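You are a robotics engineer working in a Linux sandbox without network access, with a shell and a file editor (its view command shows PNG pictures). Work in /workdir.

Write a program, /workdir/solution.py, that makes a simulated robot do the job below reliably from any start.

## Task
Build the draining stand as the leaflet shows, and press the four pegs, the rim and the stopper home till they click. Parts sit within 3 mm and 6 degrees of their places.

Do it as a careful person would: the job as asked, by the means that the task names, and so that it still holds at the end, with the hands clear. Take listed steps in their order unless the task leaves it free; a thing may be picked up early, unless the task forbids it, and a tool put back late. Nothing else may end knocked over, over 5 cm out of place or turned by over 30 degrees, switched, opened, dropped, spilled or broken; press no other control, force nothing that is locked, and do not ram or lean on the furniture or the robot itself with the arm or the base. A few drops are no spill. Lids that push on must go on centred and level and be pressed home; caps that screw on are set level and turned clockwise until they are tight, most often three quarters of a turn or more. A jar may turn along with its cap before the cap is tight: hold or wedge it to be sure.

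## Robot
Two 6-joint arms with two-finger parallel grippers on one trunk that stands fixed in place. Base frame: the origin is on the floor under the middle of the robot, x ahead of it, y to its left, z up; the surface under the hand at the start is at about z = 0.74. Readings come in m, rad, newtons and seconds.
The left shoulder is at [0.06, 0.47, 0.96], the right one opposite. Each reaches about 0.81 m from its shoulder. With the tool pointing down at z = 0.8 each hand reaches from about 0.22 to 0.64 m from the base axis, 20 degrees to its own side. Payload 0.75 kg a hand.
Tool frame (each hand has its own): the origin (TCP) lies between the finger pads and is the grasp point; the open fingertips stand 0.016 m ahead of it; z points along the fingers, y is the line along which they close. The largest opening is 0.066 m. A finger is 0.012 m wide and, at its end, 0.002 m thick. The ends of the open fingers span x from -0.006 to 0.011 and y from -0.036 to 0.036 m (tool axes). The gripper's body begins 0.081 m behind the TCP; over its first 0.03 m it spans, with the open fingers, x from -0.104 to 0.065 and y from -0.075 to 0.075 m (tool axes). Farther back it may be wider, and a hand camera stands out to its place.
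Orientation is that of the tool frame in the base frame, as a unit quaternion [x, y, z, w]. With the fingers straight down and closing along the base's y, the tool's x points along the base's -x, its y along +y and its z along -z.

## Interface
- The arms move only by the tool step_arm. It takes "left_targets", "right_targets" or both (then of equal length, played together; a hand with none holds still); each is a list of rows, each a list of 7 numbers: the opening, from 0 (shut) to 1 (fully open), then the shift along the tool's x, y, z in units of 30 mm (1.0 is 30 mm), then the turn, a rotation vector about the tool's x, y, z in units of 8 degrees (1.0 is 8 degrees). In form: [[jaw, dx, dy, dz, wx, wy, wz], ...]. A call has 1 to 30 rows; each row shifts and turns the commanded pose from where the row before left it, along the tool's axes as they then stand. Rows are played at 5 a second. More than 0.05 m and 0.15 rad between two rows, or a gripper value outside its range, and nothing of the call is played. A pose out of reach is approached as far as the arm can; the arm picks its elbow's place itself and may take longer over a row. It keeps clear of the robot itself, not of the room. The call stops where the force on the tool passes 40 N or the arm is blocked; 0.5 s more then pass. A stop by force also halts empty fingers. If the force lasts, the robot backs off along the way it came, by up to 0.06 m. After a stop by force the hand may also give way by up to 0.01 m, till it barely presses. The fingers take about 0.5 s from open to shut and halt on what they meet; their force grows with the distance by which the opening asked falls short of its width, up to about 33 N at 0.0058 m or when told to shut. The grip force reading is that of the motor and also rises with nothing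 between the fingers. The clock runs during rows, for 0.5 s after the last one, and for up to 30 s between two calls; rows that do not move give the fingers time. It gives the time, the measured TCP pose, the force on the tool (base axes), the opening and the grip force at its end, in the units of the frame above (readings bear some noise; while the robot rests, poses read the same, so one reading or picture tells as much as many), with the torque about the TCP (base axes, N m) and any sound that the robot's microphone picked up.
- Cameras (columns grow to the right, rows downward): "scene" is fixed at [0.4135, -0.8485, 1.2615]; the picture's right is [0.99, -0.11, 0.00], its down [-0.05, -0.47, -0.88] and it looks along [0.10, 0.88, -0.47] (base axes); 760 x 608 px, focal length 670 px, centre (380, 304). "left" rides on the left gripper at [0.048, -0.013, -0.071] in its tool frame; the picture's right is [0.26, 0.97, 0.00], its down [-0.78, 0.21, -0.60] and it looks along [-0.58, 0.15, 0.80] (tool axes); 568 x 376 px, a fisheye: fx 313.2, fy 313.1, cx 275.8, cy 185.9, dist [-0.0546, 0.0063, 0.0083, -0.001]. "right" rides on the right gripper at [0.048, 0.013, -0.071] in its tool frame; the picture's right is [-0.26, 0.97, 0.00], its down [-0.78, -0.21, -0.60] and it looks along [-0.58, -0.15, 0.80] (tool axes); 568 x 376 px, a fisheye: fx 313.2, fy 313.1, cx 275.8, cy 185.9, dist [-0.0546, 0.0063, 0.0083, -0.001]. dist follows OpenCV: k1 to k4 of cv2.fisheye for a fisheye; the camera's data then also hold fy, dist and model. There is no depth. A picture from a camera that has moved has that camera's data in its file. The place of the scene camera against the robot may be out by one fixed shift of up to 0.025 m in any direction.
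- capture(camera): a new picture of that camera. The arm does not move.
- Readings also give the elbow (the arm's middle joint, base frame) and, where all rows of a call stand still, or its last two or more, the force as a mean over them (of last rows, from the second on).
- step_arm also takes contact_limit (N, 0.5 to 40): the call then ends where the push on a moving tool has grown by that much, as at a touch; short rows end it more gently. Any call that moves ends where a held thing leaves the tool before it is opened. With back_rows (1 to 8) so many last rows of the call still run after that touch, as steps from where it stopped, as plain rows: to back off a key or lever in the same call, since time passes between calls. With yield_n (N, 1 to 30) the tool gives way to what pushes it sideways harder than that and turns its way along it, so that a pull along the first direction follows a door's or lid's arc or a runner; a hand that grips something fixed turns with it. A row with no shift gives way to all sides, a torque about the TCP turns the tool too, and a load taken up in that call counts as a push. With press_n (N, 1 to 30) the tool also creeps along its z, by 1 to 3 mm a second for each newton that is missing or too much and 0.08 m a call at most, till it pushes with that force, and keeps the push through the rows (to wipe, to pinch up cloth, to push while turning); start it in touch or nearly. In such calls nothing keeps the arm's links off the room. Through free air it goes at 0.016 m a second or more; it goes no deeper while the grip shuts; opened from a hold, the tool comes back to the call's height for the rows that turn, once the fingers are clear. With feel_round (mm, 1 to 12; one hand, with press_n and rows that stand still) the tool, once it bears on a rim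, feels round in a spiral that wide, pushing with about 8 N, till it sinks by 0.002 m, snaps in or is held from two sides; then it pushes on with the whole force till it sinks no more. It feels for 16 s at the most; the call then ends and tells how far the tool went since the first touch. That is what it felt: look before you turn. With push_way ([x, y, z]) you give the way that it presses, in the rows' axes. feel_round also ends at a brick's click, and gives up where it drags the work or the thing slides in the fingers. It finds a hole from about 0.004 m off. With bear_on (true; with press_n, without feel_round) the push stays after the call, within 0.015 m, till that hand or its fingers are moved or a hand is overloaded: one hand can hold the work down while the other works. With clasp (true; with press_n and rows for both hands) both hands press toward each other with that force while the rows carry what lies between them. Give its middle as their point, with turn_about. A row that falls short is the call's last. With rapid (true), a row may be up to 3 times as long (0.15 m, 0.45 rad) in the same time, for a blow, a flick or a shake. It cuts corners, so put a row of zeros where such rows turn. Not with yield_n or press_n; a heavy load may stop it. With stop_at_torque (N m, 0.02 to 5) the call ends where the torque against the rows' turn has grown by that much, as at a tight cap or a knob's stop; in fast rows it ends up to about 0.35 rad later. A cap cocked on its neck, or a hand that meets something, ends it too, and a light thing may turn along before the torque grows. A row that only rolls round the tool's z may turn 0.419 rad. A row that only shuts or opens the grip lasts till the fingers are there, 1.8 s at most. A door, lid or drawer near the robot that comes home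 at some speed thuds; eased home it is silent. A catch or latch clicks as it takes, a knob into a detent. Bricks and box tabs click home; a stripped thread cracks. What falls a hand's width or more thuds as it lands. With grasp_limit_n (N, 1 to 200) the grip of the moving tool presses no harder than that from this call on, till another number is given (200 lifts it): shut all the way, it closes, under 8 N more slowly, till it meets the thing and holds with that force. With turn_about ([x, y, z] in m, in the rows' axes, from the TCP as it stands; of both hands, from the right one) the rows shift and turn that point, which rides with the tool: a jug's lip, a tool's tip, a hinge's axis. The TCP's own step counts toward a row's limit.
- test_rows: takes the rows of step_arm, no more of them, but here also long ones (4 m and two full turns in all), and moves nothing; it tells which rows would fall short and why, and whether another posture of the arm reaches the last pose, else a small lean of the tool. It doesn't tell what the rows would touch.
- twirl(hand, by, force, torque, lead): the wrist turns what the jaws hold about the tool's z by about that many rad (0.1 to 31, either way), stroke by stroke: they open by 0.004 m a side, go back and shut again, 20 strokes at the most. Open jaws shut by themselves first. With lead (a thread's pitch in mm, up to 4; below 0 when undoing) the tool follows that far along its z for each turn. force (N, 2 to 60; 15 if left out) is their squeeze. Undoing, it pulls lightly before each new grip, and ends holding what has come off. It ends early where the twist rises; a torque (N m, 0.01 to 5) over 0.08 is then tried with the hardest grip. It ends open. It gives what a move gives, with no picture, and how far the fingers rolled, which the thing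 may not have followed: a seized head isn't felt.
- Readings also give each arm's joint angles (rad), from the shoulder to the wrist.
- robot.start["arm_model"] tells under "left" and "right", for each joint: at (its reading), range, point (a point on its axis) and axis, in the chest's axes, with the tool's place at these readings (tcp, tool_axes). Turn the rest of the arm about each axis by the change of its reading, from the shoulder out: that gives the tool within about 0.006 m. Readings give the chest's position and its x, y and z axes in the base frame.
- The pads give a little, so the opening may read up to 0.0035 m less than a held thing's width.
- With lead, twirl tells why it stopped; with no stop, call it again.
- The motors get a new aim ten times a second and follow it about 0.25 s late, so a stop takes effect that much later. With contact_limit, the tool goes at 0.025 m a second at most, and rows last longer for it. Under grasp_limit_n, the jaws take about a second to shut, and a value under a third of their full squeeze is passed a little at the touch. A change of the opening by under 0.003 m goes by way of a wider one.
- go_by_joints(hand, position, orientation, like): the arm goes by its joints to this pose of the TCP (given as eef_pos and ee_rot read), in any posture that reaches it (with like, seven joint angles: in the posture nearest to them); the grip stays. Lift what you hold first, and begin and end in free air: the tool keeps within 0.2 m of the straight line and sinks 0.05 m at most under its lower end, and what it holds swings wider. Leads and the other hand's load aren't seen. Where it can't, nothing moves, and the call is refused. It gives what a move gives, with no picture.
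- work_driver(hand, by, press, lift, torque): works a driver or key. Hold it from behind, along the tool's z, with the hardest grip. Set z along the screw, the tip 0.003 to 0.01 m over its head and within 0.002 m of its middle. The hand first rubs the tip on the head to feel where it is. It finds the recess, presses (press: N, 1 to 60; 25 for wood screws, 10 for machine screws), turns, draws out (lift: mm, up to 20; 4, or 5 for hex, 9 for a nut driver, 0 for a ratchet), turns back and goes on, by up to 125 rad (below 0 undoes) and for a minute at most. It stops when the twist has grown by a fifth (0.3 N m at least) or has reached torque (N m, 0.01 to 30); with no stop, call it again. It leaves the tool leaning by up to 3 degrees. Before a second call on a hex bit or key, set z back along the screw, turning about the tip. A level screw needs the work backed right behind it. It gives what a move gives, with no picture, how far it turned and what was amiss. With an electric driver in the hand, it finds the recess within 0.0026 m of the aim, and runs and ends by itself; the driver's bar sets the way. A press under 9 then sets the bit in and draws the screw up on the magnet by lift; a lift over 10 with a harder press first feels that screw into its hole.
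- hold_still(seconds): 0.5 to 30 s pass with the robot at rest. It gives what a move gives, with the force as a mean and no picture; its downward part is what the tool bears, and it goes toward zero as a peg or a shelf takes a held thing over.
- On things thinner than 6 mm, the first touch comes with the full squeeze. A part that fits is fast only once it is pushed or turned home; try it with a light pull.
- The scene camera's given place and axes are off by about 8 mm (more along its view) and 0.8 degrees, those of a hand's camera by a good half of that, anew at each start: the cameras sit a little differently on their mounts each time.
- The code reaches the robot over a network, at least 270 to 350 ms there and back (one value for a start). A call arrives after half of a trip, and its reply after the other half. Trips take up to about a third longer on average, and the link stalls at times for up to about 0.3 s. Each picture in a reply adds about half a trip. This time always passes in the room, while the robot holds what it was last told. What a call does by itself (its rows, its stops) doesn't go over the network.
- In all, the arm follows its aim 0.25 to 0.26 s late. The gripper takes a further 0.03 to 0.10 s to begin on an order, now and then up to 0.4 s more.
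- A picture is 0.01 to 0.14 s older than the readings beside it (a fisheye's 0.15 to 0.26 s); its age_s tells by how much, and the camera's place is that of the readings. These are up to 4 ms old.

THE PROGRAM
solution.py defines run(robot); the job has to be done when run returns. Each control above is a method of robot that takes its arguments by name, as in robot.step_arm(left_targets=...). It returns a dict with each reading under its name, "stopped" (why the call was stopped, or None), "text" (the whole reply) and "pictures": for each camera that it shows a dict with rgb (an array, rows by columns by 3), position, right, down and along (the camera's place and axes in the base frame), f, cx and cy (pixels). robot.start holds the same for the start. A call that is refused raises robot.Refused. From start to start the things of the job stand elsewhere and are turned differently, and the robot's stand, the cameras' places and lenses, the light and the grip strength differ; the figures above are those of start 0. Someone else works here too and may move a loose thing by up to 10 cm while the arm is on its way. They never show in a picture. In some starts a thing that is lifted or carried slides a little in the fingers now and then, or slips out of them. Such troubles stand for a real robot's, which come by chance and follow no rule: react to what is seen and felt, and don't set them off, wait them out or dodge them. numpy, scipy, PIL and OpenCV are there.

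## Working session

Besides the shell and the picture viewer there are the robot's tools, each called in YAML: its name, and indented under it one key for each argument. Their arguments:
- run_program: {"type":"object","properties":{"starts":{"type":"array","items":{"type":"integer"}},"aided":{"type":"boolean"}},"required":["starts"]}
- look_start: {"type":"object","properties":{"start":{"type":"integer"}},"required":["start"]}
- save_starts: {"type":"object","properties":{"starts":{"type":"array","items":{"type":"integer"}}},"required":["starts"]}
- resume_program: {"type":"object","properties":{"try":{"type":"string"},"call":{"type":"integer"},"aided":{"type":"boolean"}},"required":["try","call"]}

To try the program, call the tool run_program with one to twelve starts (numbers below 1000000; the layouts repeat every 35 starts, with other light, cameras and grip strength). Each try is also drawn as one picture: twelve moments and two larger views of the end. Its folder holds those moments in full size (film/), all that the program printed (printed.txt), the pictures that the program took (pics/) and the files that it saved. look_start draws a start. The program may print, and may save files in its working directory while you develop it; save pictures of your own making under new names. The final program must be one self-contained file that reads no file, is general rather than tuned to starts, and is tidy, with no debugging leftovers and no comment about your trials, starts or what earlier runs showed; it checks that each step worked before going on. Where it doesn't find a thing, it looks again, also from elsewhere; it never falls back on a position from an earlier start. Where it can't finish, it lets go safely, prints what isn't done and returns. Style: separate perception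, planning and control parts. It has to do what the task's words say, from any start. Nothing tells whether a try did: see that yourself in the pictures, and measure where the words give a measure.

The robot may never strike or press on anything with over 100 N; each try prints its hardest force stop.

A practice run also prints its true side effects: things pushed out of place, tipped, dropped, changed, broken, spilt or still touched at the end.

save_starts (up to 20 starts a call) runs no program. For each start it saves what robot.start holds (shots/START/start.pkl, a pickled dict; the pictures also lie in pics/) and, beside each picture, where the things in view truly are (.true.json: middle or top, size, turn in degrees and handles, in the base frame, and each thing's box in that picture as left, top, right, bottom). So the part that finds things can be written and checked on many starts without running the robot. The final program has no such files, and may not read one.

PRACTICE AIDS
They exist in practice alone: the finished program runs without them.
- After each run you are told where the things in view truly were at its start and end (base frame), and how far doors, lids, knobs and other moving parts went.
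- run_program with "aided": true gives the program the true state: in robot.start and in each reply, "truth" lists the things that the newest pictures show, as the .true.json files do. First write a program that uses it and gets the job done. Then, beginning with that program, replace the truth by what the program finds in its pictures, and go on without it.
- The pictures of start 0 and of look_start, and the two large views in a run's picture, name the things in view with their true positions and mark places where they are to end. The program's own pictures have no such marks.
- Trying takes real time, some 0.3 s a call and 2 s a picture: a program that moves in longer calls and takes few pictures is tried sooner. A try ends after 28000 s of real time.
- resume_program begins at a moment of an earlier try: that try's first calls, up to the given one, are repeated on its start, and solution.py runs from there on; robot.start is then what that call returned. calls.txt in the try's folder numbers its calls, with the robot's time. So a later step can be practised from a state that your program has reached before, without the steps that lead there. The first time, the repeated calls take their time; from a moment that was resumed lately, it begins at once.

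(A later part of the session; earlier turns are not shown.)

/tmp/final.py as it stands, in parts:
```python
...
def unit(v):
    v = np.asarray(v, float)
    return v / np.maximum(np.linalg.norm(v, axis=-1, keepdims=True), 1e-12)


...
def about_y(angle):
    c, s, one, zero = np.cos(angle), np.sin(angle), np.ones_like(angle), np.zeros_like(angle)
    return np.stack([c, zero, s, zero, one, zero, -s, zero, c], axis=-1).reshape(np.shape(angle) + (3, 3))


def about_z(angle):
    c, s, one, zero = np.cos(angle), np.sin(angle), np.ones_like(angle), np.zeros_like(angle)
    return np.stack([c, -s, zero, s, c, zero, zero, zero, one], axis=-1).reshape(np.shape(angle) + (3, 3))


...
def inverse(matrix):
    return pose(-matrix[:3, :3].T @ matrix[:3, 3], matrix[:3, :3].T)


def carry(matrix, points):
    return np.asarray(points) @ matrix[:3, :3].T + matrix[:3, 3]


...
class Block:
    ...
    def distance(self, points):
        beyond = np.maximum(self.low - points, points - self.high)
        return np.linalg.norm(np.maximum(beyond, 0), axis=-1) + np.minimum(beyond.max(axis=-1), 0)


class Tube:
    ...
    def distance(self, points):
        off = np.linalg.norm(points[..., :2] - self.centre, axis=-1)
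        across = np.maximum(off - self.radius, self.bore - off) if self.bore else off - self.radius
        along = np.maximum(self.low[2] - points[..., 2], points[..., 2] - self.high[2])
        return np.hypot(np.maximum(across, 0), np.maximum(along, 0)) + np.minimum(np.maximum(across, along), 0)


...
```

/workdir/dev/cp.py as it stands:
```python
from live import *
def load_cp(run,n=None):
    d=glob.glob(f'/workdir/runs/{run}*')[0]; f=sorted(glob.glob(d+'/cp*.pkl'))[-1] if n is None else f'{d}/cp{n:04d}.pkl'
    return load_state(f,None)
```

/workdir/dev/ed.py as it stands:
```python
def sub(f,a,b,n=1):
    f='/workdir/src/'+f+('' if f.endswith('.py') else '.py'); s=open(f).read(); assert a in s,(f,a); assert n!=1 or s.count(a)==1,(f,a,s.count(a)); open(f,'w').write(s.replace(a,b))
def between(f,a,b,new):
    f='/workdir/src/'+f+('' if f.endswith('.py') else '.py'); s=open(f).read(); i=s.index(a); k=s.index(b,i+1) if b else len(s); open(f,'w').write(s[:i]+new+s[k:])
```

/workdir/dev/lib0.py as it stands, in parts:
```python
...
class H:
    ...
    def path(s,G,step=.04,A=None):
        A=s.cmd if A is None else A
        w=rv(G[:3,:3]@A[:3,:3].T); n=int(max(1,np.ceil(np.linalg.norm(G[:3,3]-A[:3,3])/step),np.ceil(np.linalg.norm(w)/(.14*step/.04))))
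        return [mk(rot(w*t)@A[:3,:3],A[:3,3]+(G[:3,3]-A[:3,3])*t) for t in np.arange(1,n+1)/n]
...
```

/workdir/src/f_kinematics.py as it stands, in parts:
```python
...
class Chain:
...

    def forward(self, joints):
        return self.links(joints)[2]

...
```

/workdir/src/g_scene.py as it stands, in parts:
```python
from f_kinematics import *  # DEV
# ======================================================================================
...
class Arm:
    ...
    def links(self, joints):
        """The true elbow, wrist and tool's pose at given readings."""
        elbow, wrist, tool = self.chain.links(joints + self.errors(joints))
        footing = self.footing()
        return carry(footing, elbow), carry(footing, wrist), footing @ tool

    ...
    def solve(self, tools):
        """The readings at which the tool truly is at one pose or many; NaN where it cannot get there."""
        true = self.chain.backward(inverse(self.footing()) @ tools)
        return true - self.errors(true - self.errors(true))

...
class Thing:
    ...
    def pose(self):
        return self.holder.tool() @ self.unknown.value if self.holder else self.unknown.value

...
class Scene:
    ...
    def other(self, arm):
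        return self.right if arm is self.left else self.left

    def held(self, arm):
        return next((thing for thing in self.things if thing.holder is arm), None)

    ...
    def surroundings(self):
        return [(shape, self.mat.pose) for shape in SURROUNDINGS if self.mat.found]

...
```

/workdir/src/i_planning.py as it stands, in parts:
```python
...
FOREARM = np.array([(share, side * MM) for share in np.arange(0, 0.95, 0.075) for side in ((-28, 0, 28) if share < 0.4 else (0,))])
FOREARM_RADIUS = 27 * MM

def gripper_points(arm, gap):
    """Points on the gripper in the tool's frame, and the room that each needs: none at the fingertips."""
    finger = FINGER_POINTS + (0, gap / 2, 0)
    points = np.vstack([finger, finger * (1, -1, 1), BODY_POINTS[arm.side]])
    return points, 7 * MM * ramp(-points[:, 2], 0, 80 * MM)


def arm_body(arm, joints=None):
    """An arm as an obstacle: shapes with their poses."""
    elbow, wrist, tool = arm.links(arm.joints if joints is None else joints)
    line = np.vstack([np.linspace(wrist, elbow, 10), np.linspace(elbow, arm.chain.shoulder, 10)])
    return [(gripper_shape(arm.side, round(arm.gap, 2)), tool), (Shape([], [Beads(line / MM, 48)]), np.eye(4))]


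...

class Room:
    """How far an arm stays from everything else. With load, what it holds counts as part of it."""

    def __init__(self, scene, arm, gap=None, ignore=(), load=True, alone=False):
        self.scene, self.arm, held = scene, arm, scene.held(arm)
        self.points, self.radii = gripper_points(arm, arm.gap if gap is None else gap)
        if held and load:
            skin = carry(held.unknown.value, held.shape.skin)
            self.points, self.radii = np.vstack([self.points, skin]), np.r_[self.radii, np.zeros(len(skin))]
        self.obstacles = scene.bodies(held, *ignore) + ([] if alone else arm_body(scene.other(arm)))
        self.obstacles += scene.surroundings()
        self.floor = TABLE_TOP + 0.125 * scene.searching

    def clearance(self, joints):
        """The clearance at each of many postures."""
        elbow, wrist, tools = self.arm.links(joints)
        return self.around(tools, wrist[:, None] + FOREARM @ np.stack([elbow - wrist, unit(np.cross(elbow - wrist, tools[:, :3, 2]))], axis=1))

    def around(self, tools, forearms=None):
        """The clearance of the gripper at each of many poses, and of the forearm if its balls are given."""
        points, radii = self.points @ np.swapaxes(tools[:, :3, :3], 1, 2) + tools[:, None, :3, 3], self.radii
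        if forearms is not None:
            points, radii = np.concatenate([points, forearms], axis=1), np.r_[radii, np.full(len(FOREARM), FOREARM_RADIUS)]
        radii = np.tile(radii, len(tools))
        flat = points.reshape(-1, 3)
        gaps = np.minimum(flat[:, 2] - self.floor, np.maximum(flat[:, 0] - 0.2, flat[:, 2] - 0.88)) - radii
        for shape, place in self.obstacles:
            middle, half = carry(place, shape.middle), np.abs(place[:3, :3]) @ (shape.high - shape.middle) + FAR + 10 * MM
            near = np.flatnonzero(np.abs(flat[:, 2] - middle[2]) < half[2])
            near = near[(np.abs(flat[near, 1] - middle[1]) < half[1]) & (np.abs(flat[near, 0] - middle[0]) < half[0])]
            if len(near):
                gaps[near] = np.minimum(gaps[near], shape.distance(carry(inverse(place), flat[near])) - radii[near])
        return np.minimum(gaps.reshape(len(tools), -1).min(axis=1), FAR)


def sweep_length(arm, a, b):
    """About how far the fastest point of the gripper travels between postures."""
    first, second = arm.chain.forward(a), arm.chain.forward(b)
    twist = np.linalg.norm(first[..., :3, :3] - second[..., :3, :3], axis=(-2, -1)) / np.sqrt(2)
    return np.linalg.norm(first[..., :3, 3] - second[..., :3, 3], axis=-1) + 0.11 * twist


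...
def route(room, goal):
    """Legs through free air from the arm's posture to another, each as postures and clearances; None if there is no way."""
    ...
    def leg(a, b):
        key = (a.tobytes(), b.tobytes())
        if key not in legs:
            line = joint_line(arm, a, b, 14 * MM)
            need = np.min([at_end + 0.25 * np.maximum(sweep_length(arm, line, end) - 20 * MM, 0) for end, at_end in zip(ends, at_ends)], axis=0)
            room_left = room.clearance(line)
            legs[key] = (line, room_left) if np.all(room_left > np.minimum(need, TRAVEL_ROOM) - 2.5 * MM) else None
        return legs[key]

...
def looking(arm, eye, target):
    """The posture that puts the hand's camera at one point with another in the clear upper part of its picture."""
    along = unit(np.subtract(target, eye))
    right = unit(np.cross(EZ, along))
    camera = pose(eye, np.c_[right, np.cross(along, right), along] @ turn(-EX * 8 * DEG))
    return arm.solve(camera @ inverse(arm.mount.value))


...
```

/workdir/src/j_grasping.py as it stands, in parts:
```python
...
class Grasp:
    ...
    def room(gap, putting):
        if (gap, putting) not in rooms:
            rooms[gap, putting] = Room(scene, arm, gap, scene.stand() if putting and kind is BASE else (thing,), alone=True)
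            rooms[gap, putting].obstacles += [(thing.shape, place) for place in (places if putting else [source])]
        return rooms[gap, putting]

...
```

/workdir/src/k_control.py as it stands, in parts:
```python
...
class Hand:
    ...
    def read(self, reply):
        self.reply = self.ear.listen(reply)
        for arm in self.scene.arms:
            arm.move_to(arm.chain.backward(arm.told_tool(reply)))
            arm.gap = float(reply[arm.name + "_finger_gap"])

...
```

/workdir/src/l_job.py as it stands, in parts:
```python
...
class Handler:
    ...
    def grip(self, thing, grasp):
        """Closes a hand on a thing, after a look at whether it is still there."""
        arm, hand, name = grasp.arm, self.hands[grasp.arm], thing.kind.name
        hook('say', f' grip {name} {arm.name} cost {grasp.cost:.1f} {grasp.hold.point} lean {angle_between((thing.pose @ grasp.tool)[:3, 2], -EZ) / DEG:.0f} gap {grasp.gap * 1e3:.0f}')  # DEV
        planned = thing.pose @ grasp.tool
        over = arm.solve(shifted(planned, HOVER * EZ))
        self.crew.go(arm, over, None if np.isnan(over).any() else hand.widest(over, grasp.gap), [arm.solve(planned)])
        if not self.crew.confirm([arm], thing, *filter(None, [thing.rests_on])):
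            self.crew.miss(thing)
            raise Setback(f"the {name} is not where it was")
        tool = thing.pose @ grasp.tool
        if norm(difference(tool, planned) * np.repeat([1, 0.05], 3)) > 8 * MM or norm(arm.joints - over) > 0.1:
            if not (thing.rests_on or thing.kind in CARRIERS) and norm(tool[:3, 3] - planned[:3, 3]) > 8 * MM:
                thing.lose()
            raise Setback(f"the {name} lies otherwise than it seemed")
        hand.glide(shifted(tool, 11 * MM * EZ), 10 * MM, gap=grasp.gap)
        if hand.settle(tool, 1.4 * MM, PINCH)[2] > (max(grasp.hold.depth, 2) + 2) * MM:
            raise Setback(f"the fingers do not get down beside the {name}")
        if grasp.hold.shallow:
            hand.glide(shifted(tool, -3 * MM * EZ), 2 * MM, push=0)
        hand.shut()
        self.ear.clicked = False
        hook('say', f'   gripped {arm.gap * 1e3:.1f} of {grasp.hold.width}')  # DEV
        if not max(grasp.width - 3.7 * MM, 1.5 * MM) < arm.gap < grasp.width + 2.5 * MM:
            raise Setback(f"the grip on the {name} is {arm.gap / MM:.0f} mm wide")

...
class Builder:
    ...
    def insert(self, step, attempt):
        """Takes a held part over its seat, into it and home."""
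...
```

```bash
cd /workdir/dev; grep -n "Room(\|\.obstacles\|\.floor\|\.around(\|\.clearance(" ../src/*.py | cut -c1-220; cat ed.py; cat t7.py | head -60
```

```text
../src/i_planning.py:61:        self.obstacles = scene.bodies(held, *ignore) + ([] if alone else arm_body(scene.other(arm)))
../src/i_planning.py:62:        self.obstacles += scene.surroundings()
../src/i_planning.py:63:        self.floor = TABLE_TOP + 0.125 * scene.searching
../src/i_planning.py:68:        return self.around(tools, wrist[:, None] + FOREARM @ np.stack([elbow - wrist, unit(np.cross(elbow - wrist, tools[:, :3, 2]))], axis=1))
../src/i_planning.py:77:        gaps = np.minimum(flat[:, 2] - self.floor, np.maximum(flat[:, 0] - 0.2, flat[:, 2] - 0.88)) - radii
../src/i_planning.py:78:        for shape, place in self.obstacles:
../src/i_planning.py:143:    return postures[room.clearance(postures) > TRAVEL_ROOM] if len(postures) else postures
../src/i_planning.py:165:    at_ends = np.minimum(room.clearance(ends), TRAVEL_ROOM)
../src/i_planning.py:172:            room_left = room.clearance(line)
../src/i_planning.py:228:    room = Room(scene, arm, OPENING)
../src/i_planning.py:229:    room.obstacles += list(keep_off)
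../src/i_planning.py:234:        for k in batch[room.clearance(joints[batch]) > 25 * MM]:
../src/j_grasping.py:58:    return np.where(np.isnan(postures).any(axis=1), -FAR, room.clearance(np.nan_to_num(postures))).reshape(len(tools), -1)
../src/j_grasping.py:95:    room, gaps = Room(scene, arm, ignore=(thing,), alone=True), np.linspace(hold.width * MM, openings(hold)[0], 4)
../src/j_grasping.py:98:    return room.around(tools) > -1.5 * MM
../src/j_grasping.py:123:            rooms[gap, putting] = Room(scene, arm, gap, scene.stand() if putting and kind is BASE else (thing,), alone=True)
../src/j_grasping.py:124:            rooms[gap, putting].obstacles += [(thing.shape, place) for place in (places if putting else [source])]
../src/j_grasping.py:147:    room = Room(scene, arm, release_gap(arm.gap), load=False, alone=True)
../src/j_grasping.py:148:    room.obstacles.append((thing.shape, place))
../src/j_grasping.py:237:        room = Room(scene, arm, release_gap(hold.width * MM), load=False, alone=True)
../src/j_grasping.py:238:        room.obstacles = [(thing.shape, thing.pose) for thing in scene.stand()] + [(other.part.shape, other.place) for other in earlier]
../src/j_grasping.py:240:        tools = shifted(tools[room.around(tools) > 0], shifts[:, None])
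../src/k_control.py:161:        legs = route(Room(self.scene, self.arm, min(self.arm.gap, gap or OPENING)), goal)
../src/k_control.py:193:        rooms = [Room(self.scene, self.arm, wider) for wider in np.linspace(gap, OPENING, 4)[1:]]
../src/k_control.py:194:        return OPENING if min(room.clearance(joints[None])[0] for room in rooms) > 4 * MM else gap
../src/k_control.py:198:        goal = raised(self.arm, self.arm.joints, height, EZ if self.scene.held(self.arm) else way_out(Room(self.scene, self.arm)))
../src/l_job.py:29:        near = Room(scene, arm, OPENING)
../src/l_job.py:30:        near.obstacles, near.floor = arm_body(other), 0
../src/l_job.py:31:        if near.clearance(postures).min() < 18 * MM or route(Room(scene, arm), goal) is None:
../src/l_job.py:52:            if route(Room(scene, arm), goal) is not None:
../src/l_job.py:87:                if worth > 0 and route(Room(scene, arm), goal) is not None:
../src/l_job.py:330:            if Room(self.scene, arm).clearance(arm.joints[None])[0] < 8 * MM:
def sub(f,a,b,n=1):
    f='/workdir/src/'+f+('' if f.endswith('.py') else '.py'); s=open(f).read(); assert a in s,(f,a); assert n!=1 or s.count(a)==1,(f,a,s.count(a)); open(f,'w').write(s.replace(a,b))
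def between(f,a,b,new):
    f='/workdir/src/'+f+('' if f.endswith('.py') else '.py'); s=open(f).read(); i=s.index(a); k=s.index(b,i+1) if b else len(s); open(f,'w').write(s[:i]+new+s[k:])
"""plans a whole build offline from a stored scene, with things teleported"""
from live import *
class FakeHandler:
    def __init__(s,S,out): s.S,s.out=S,out
    def put_aside(s,t,g,pl): s.out.append(f'<{t.kind.name[:5]} {g.arm.name[0]}{g.cost:.1f} to {pl[0,3]*1e3:.0f},{pl[1,3]*1e3:.0f}>'); t.expect(pl,scatter(1e-4,1e-4))
    def take(s,t,g): s.out.append(f'{t.kind.name[:3]} {g.arm.name[0]}{g.cost:.1f}')
    def haul(s,leg):
        S=s.S; g=haul_grasp(S,leg); s.out.append(f'[{leg[0]*1e3:.0f},{leg[1]*1e3:.0f} '+(f'{g.arm.name[0]}{g.cost:.1f}]' if g else 'NONE]')); S.shake(S.stand(),0*np.eye(6),pose(leg))
def plan_all(S,name):
    B=Builder.__new__(Builder); B.scene=S; B.stretches=leaflet(S); t0=time.time(); out=[]; B.handler=FakeHandler(S,out)
    for a in S.arms: a.joints=a.solve(pose((0.27, 0.46 * a.side, 1.02), DOWNWARD))
    for stretch in B.stretches:
        try: B.bring_base(stretch,0)
        except Setback as e: out.append(f'FAIL({e})')
        for st in stretch:
            try: B.fetch(st)
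            except Setback as e: out.append(f'FAIL({st.part.kind.name})')
            st.part.expect(st.place,scatter(1e-4,1e-4)); st.part.rests_on=S.base
    print(name[4:],f'{time.time()-t0:.0f}s',' '.join(out),flush=True)
if __name__=='__main__':
  for s in sys.argv[1:]: plan_all(load_state(f'/tmp/S_{s}.pkl',None),s)
```

```bash
cd /workdir/dev; cat > x9.py <<'E'
from cp import *
B=load_cp('015_start46'); S=B.scene
print('mat',S.mat.pose[:3,3], 'crook',S.left.chain.crook, S.left.chain.upper, S.left.chain.limits)
for a in S.arms: print(a.solve(pose((0.27, 0.46 * a.side, 1.02), DOWNWARD)))
for a in S.arms:
  for eye,t in SURVEY: print(looking(a,np.array(eye)*(1,a.side,1),np.r_[t,MAT_TOP]*(1,a.side,1)))
J=[]
for d in sorted(glob.glob('/workdir/runs/01[3-5]*')):
    try: log=rec.read(d+'/log.pkl')
    except Exception as e: continue
    j=np.array([r[s+'_joint angles'] for nm,kw,r in log if nm=='step_arm' for s in ('left','right') if s+'_targets' in kw])
    print(d[-12:],np.sort(j[:,1])[:4],np.sort(j[:,0])[[0,-1]])
E
python x9.py 2>&1 | cut -c1-200
```

```text
mat [0.48 0.01 0.75] crook 0.19583019235846638 0.30583240508487647 [[-3.05  3.05]
 [-1.82  1.22]
 [ 0.03  3.11]
 [-3.05  3.05]
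 [-1.83  2.2 ]
 [-3.05  3.05]]
[ 0.05 -0.48  2.16 -0.01  1.49  0.03]
[ 0.03 -0.5   2.18  0.03  1.44 -0.02]
[ 0.76  0.41  1.12 -0.01  1.58 -0.14]
[ 0.57  0.4   1.29  0.05  1.38 -0.8 ]
[ 0.98  0.32  1.41 -0.01  1.44  0.09]
[ 0.56 -0.09  1.94  0.01  1.35  0.08]
[ 0.29  0.39  1.24 -0.01  1.47 -0.18]
[-0.    0.42  1.3  -0.03  1.52 -0.64]
[-0.04 -0.29  2.14  0.    1.34 -0.19]
[ 0.07 -0.06  1.98 -0.16  1.29 -1.64]
[ 0.78  0.35  1.17  0.02  1.54 -0.16]
[ 0.57  0.33  1.37  0.09  1.32 -0.83]
[1.   0.27 1.43 0.03 1.42 0.07]
[ 0.58 -0.13  1.96  0.05  1.34  0.07]
[ 0.31  0.34  1.29  0.03  1.43 -0.2 ]
[-0.    0.35  1.36  0.01  1.48 -0.68]
[-0.02 -0.34  2.16  0.04  1.34 -0.21]
[ 0.04 -0.12  2.   -0.13  1.26 -1.7 ]
/013_start52 [-0.5  -0.5  -0.49 -0.49] [-0.26  1.19]
/013_start64 [-0.54 -0.52 -0.52 -0.51] [-0.36  1.27]
/013_start69 [-0.52 -0.5  -0.5  -0.5 ] [-0.56  1.32]
/013_start77 [-0.5  -0.49 -0.49 -0.48] [-0.26  1.14]
/014_start36 [-0.5  -0.48 -0.48 -0.48] [-0.06  1.3 ]
/014_start37 [-0.5  -0.49 -0.49 -0.49] [-0.04  1.27]
/014_start38 [-0.49 -0.49 -0.49 -0.49] [-0.03  1.34]
/014_start39 [-0.49 -0.49 -0.48 -0.48] [-0.12  0.99]
/015_start40 [-0.56 -0.5  -0.5  -0.49] [-0.14  1.41]
/015_start44 [-0.5  -0.49 -0.49 -0.48] [-0.12  1.28]
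/015_start45 [-0.5 -0.5 -0.5 -0.5] [-0.03  1.65]
/015_start46 [-0.5  -0.5  -0.5  -0.49] [-0.03  1.32]
/015_start47 [-0.5 -0.5 -0.5 -0.5] [-0.2   1.23]
/015_start48 [-0.5  -0.5  -0.49 -0.49] [-0.22  1.43]
/015_start49 [-0.5  -0.49 -0.49 -0.49] [-0.46  1.5 ]
/015_start51 [-0.5  -0.49 -0.49 -0.49] [-0.19  1.33]
```

```bash
cd /workdir/dev; cp -r ../src ../old/src_017; cat > /tmp/e1.py <<'E'
import sys; sys.path.insert(0,'/workdir/dev')
from ed import *
between('i_planning','class Room:','def sweep_length','''class Room:
    """How far an arm stays from everything else. With load, what it holds counts as part of it."""

    def __init__(self, scene, arm, gap=None, ignore=(), load=True, alone=False):
        self.scene, self.arm, held = scene, arm, scene.held(arm)
        self.points, self.radii = gripper_points(arm, arm.gap if gap is None else gap)
        if held and load:
            skin = carry(held.unknown.value, held.shape.skin)
            self.points, self.radii = np.vstack([self.points, skin]), np.r_[self.radii, np.zeros(len(skin))]
        self.obstacles = scene.bodies(held, *ignore) + scene.surroundings()
        self.partner = [] if alone else arm_body(scene.other(arm))
        self.floor = TABLE_TOP + 0.125 * scene.searching

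    def clearance(self, joints):
        """The clearance at each of many postures."""
        return self.gaps(joints).min(axis=1)

    def gaps(self, joints):
        """The clearances at each of many postures: from the floor and the trunk, from the obstacles, and from the other arm."""
        elbow, wrist, tools = self.arm.links(joints)
        forearms = wrist[:, None] + FOREARM @ np.stack([elbow - wrist, unit(np.cross(elbow - wrist, tools[:, :3, 2]))], axis=1)
        return self.around(tools, np.concatenate([forearms, self.arm.chain.knuckle(joints)[:, None]], axis=1))

    def around(self, tools, balls=None):
        """The same for the gripper at many poses, and for the rest of the arm if its balls are given."""
        points, radii = self.points @ np.swapaxes(tools[:, :3, :3], 1, 2) + tools[:, None, :3, 3], self.radii
        if balls is not None:
            points, radii = np.concatenate([points, balls], axis=1), np.r_[radii, np.full(balls.shape[1], ARM_RADIUS)]
        radii, flat = np.tile(radii, len(tools)), points.reshape(-1, 3)
        gaps = np.full((3, len(flat)), FAR)
        gaps[0] = np.minimum(flat[:, 2] - self.floor, np.maximum(flat[:, 0] - 0.2, flat[:, 2] - 0.88)) - radii
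        for row, bodies in zip(gaps[1:], (self.obstacles, self.partner)):
            for shape, place in bodies:
                middle, half = carry(place, shape.middle), np.abs(place[:3, :3]) @ (shape.high - shape.middle) + FAR + 10 * MM
                near = np.flatnonzero(np.abs(flat[:, 2] - middle[2]) < half[2])
                near = near[(np.abs(flat[near, 1] - middle[1]) < half[1]) & (np.abs(flat[near, 0] - middle[0]) < half[0])]
                if len(near):
                    row[near] = np.minimum(row[near], shape.distance(carry(inverse(place), flat[near])) - radii[near])
        return np.minimum(gaps.reshape(3, len(tools), -1).min(axis=2).T, FAR)


''')
sub('i_planning','FOREARM_RADIUS = 27 * MM','ARM_RADIUS = 27 * MM')
sub('i_planning','at_ends = np.minimum(room.clearance(ends), TRAVEL_ROOM)','at_ends = np.minimum(room.gaps(ends), TRAVEL_ROOM)')
sub('i_planning','''            need = np.min([at_end + 0.25 * np.maximum(sweep_length(arm, line, end) - 20 * MM, 0) for end, at_end in zip(ends, at_ends)], axis=0)
            room_left = room.clearance(line)
            legs[key] = (line, room_left) if np.all(room_left > np.minimum(need, TRAVEL_ROOM) - 2.5 * MM) else None
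''','''            away = np.maximum([sweep_length(arm, line, end) - 20 * MM for end in ends], 0)
            need, gaps = np.min(at_ends[:, None] + 0.25 * away[..., None], axis=0), room.gaps(line)
            legs[key] = (line, gaps.min(axis=1)) if np.all(gaps > np.minimum(need, TRAVEL_ROOM) - 2.5 * MM) else None
''')
sub('f_kinematics','''    def forward(self, joints):''','''    def knuckle(self, joints):
        """The corner of the upper arm, just behind the elbow."""
        return self.shoulder + self.upper * (about_z(self.sense * joints[..., 0]) @ about_y(joints[..., 1]))[..., 2]

    def forward(self, joints):''')
sub('j_grasping','return room.around(tools) > -1.5 * MM','return room.around(tools).min(axis=1) > -1.5 * MM')
sub('j_grasping','tools[room.around(tools) > 0]','tools[room.around(tools).min(axis=1) > 0]')
sub('l_job','''        near = Room(scene, arm, OPENING)
        near.obstacles, near.floor = arm_body(other), 0
        if near.clearance(postures).min() < 18 * MM or route(Room(scene, arm), goal) is None:''','''        if Room(scene, arm, OPENING).gaps(postures)[:, 2].min() < 18 * MM or route(Room(scene, arm), goal) is None:''')
sub('l_job','3.7 * MM, 1.5 * MM) < arm.gap','3.3 * MM, 1.5 * MM) < arm.gap')
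E
python /tmp/e1.py; grep -n FOREARM_RADIUS ../src/*.py *.py; cat par.sh; ls /tmp/S_*; cat t8.py
```

```text
# par.sh script args...: runs a script on two halves of the arguments
s=$1; shift; export OMP_NUM_THREADS=1 OPENBLAS_NUM_THREADS=1
A=$(printf '%s\n' "$@" | awk 'NR%2==0'); B=$(printf '%s\n' "$@" | awk 'NR%2==1')
python $s $A > /tmp/a.txt 2>&1 & python $s $B > /tmp/b.txt 2>&1; wait; cat /tmp/a.txt /tmp/b.txt | cut -c1-${W:-250}
/tmp/S_009_start0.pkl
/tmp/S_009_start15.pkl
/tmp/S_009_start17.pkl
/tmp/S_009_start20.pkl
/tmp/S_009_start21.pkl
/tmp/S_009_start24.pkl
/tmp/S_009_start28.pkl
/tmp/S_009_start29.pkl
/tmp/S_009_start33.pkl
/tmp/S_009_start34.pkl
/tmp/S_009_start6.pkl
/tmp/S_009_start7.pkl
/tmp/S_012_start70.pkl
/tmp/S_012_start77.pkl
/tmp/S_012_start78.pkl
/tmp/S_012_start99.pkl
"""plans a whole build offline and draws the carrying ways"""
from live import *
import t7,i_planning
class H(t7.FakeHandler):
    def go(s,t,g,tool_of):
        S=s.S; a=g.arm; a.joints=a.solve(t.pose@g.tool); a.gap=g.width; t.attach(a); a.joints=raised(a,a.joints,0.035)
        goal=tool_of(a); t0=time.time(); legs=route(Room(S,a),goal) if goal is not None else None; dt=time.time()-t0
        if legs is None: s.out.append('NOWAY')
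        else:
            line=np.vstack([l for l,_ in legs]); pl=a.tool(line)@t.unknown.value; m=pl[:,:3,:3]@t.shape.middle+pl[:,:3,3]; low=((pl[:,2,:3]@t.shape.skin.T).min(1)+pl[:,2,3]-MAT_TOP)*1e3
            s.out.append(f'({len(legs)} h{low.max():.0f} {dt:.1f}s)'); s.lines.append((t.kind.name,m,low,[(x.shape,x.pose) for x in S.known(S.mat,t)]))
        t.detach(); a.joints=a.solve(pose((0.27, 0.46 * a.side, 1.02), DOWNWARD)); a.gap=OPENING
    def put_aside(s,t,g,pl):
        def goal(a):
            p=choose_placing(s.S,t,pl[None],a.gap); return None if p is None else a.solve(shifted(p,.035*EZ)@inverse(t.unknown.value))
        s.go(t,g,goal); super().put_aside(t,g,pl)
    def take(s,t,g):
        super().take(t,g); st=next(x for x in s.B.steps() if x.part is t)
        def goal(a):
            p=choose_placing(s.S,t,st.release_place[None],a.gap); return None if p is None else a.solve(st.tool(p,t.kind.entry+15))
        s.go(t,g,goal)
for name in sys.argv[1:]:
    S=load_state(f'/tmp/S_{name}.pkl',None); B=Builder.__new__(Builder); B.scene=S; B.stretches=leaflet(S); out=[]; B.handler=h=H(S,out); h.B=B; h.lines=[]
    for a in S.arms: a.joints=a.solve(pose((0.27, 0.46 * a.side, 1.02), DOWNWARD))
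    for stretch in B.stretches:
        B.bring_base(stretch,0)
        for st in stretch: B.fetch(st); st.part.expect(st.place,scatter(1e-4,1e-4)); st.part.rests_on=S.base
    print(name[4:],' '.join(out),flush=True); ims=[]
    for nm,m,low,bodies in h.lines:
        im=np.full((150,360,3),255,np.uint8); f=lambda p:np.c_[180-(p[:,1]-S.mat.pose[1,3])*330,80-(p[:,0]-S.mat.pose[0,3])*330].astype(int)
        cv2.polylines(im,[f(carry(S.mat.pose,np.array([(1,1,0),(1,-1,0),(-1,-1,0),(-1,1,0)])*MAT.shape.high))],True,(255,150,0)); cv2.line(im,(0,139),(360,139),(0,0,0))
        for sh,pl in bodies:
            for u in f(carry(pl,sh.skin[::2])): cv2.circle(im,tuple(u),0,(120,120,120))
        cv2.polylines(im,[f(m)],False,(0,0,255),2); cv2.putText(im,f'{nm} {low.max():.0f}',(2,12),0,.4,(0,0,0)); ims.append(im)
    sheet(ims,f'../v/w{name}.png',4)
```

```bash
cd /workdir/dev; grep -v "settle\|aligned\|pecked\|press\|over \[" ../runs/015_start49/say.txt | cut -c1-200 | head -70; ls ../runs/015_start49/cp*; cat rp.py
```

```text
34 stock 0.78 cast [ 0.01 -0.02] [-0.01 -0.  ]
34    found peg bar 0.79 [381.39   4.76 761.96] T0
34    found rail 0.95 [440.33 322.9  761.01] T0
34    found rail 0.93 [339.24 371.08 761.36] T0
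34    found sleeve 0.81 [ 428.11 -231.24  793.65] T0
34    found rim 0.87 [ 318.89 -295.91  759.45] T0
34    found grid 0.92 [ 408.35 -306.3   755.45] T0
34    found stopper 0.95 [ 335.08 -167.41  761.92] T0
34 == checkpoint grid real 182 cpu 28
34 base shift [-0.  0.  0.]
34  grip grid right cost 1.2 (0, 0, 7.3) lean 20 gap 66
39    gripped 47.1 of 49
41    held 0.83 gap 47.1
41 INJECT drop of grid at row 14/38
42    heard thud
43 SETBACK the grid slipped out of the fingers
51    found grid 0.0 [ 592.1  -566.9  1046.71] T34
57    found grid 0.0 [ 592.1  -566.9  1046.71] T34
91    found grid 0.28 [ 592.11 -566.9  1046.7 ] T34
125    found grid 0.0 [ 592.11 -566.9  1046.7 ] T34
125 SETBACK the grid cannot be found
131    found grid 0.0 [ 592.12 -566.9  1046.71] T34
137    found grid 0.0 [ 592.12 -566.9  1046.71] T34
172    found grid 0.0 [ 592.12 -566.9  1046.7 ] T34
206    found grid 0.0 [ 592.12 -566.9  1046.71] T34
206 SETBACK the grid cannot be found
206 == checkpoint grid real 732 cpu 56
206 GIVEN UP
208 == checkpoint sleeve real 739 cpu 56
208  grip sleeve right cost 0.6 (0, 0, 72) lean 30 gap 66
213    gripped 55.4 of 57
215    held 0.68 gap 55.4
215 INJECT drop of sleeve at row 10/18
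217 SETBACK the sleeve slipped out of the fingers
232    found sleeve 0.83 [ 516.45 -140.66  793.53] T0
232  grip sleeve right cost 0.6 (0, 0, 72) lean 30 gap 66
235    MOVED sleeve [ 1.01 -2.69 -1.47 -1.98 -0.3  -0.13] 75 0.65 -> 94 0.82
238    gripped 55.8 of 57
240    held 0.71 gap 55.8
241    watch 0.44 -> 0.66
253    left True False rel [104.5   45.21   6.31]: miss 0.73 h -0.5 tilt 0.3 r0.66 l0.75 
253 == checkpoint rim real 859 cpu 70
253  grip rim right cost 0.4 (0, 0, 12) lean 30 gap 66
258    gripped 56.4 of 57.6
260    held 0.66 gap 56.4
260 INJECT drop of rim at row 16/27
262 SETBACK the rim slipped out of the fingers
276    found rim 0.82 [ 513.25 -129.08  769.24] T26
276  grip rim right cost 0.4 (0, 0, 11) lean 20 gap 66
283    gripped 56.6 of 57.6
285    held 0.65 gap 56.6
287    watch 0.00 -> 0.77
293    heard snap
297    left True True rel [104.1   44.84  85.09]: miss 0.29 h 0.8 tilt 0.2 r0.87 l0.82 
297 == checkpoint stopper real 964 cpu 80
297  grip stopper right cost 0.0 (0, 0, 12) lean 10 gap 41
302    gripped 23.2 of 24
304    held 1.00 gap 23.2
305    watch 0.28 -> 0.96
314    heard snap
318    left True True rel [103.62 -54.71   7.36]: miss 0.18 h 0.6 tilt 0.2 r1.00 l1.00 
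318 == checkpoint peg bar real 1046 cpu 82
318 base shift [-0.  0.  0.]
318  grip peg bar left cost 0.1 (0, 0, np.float64(11.0)) lean 10 gap 45
324    gripped 27.6 of 28.0
326    held 0.89 gap 27.6
326 INJECT drop of peg bar at row 4/10
328 SETBACK the peg bar slipped out of the fingers
342    found peg bar 0.6 [400.22  33.12 767.  ] T104
342  direct None staged 3.026033935488202
../runs/015_start49/cp0034.pkl
../runs/015_start49/cp0206.pkl
../runs/015_start49/cp0208.pkl
../runs/015_start49/cp0253.pkl
../runs/015_start49/cp0297.pkl
../runs/015_start49/cp0318.pkl
../runs/015_start49/cp0391.pkl
../runs/015_start49/cp0442.pkl
../runs/015_start49/cp0468.pkl
../runs/015_start49/cp0487.pkl
../runs/015_start49/cp0643.pkl
"""rp.py RUN:CP:UPTO ...: replays logged replies from a checkpoint with the present code"""
from live import *
import jobs,shutil
for a in sys.argv[1:]:
    run,cp,upto=a.split(':'); d=glob.glob(f'/workdir/runs/{run}*')[0]; R=rec.Replay(d+'/log.pkl',int(upto)); R.n=int(cp); out=f'/tmp/rp_{run}_{cp}'; shutil.rmtree(out,ignore_errors=True); os.makedirs(out)
    txt=open(d+'/say.txt').read(); first=re.search(rf'^{cp} == checkpoint (.*) real',txt,re.M).group(1) if (re:=__import__('re')) else 0
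    def job(B):
        todo=[s for s in B.steps() if not s.done]; k=next(i for i,s in enumerate(todo) if s.part.kind.name==first)
        for s in todo[k:]: hook('checkpoint',B,s.part); B.persist(B.mount,s,attempts=9)
    go(R,resume=f'{d}/cp{int(cp):04d}.pkl',job=job,out=out,save=False); print('#',a); print(open(out+'/say.txt').read())
```

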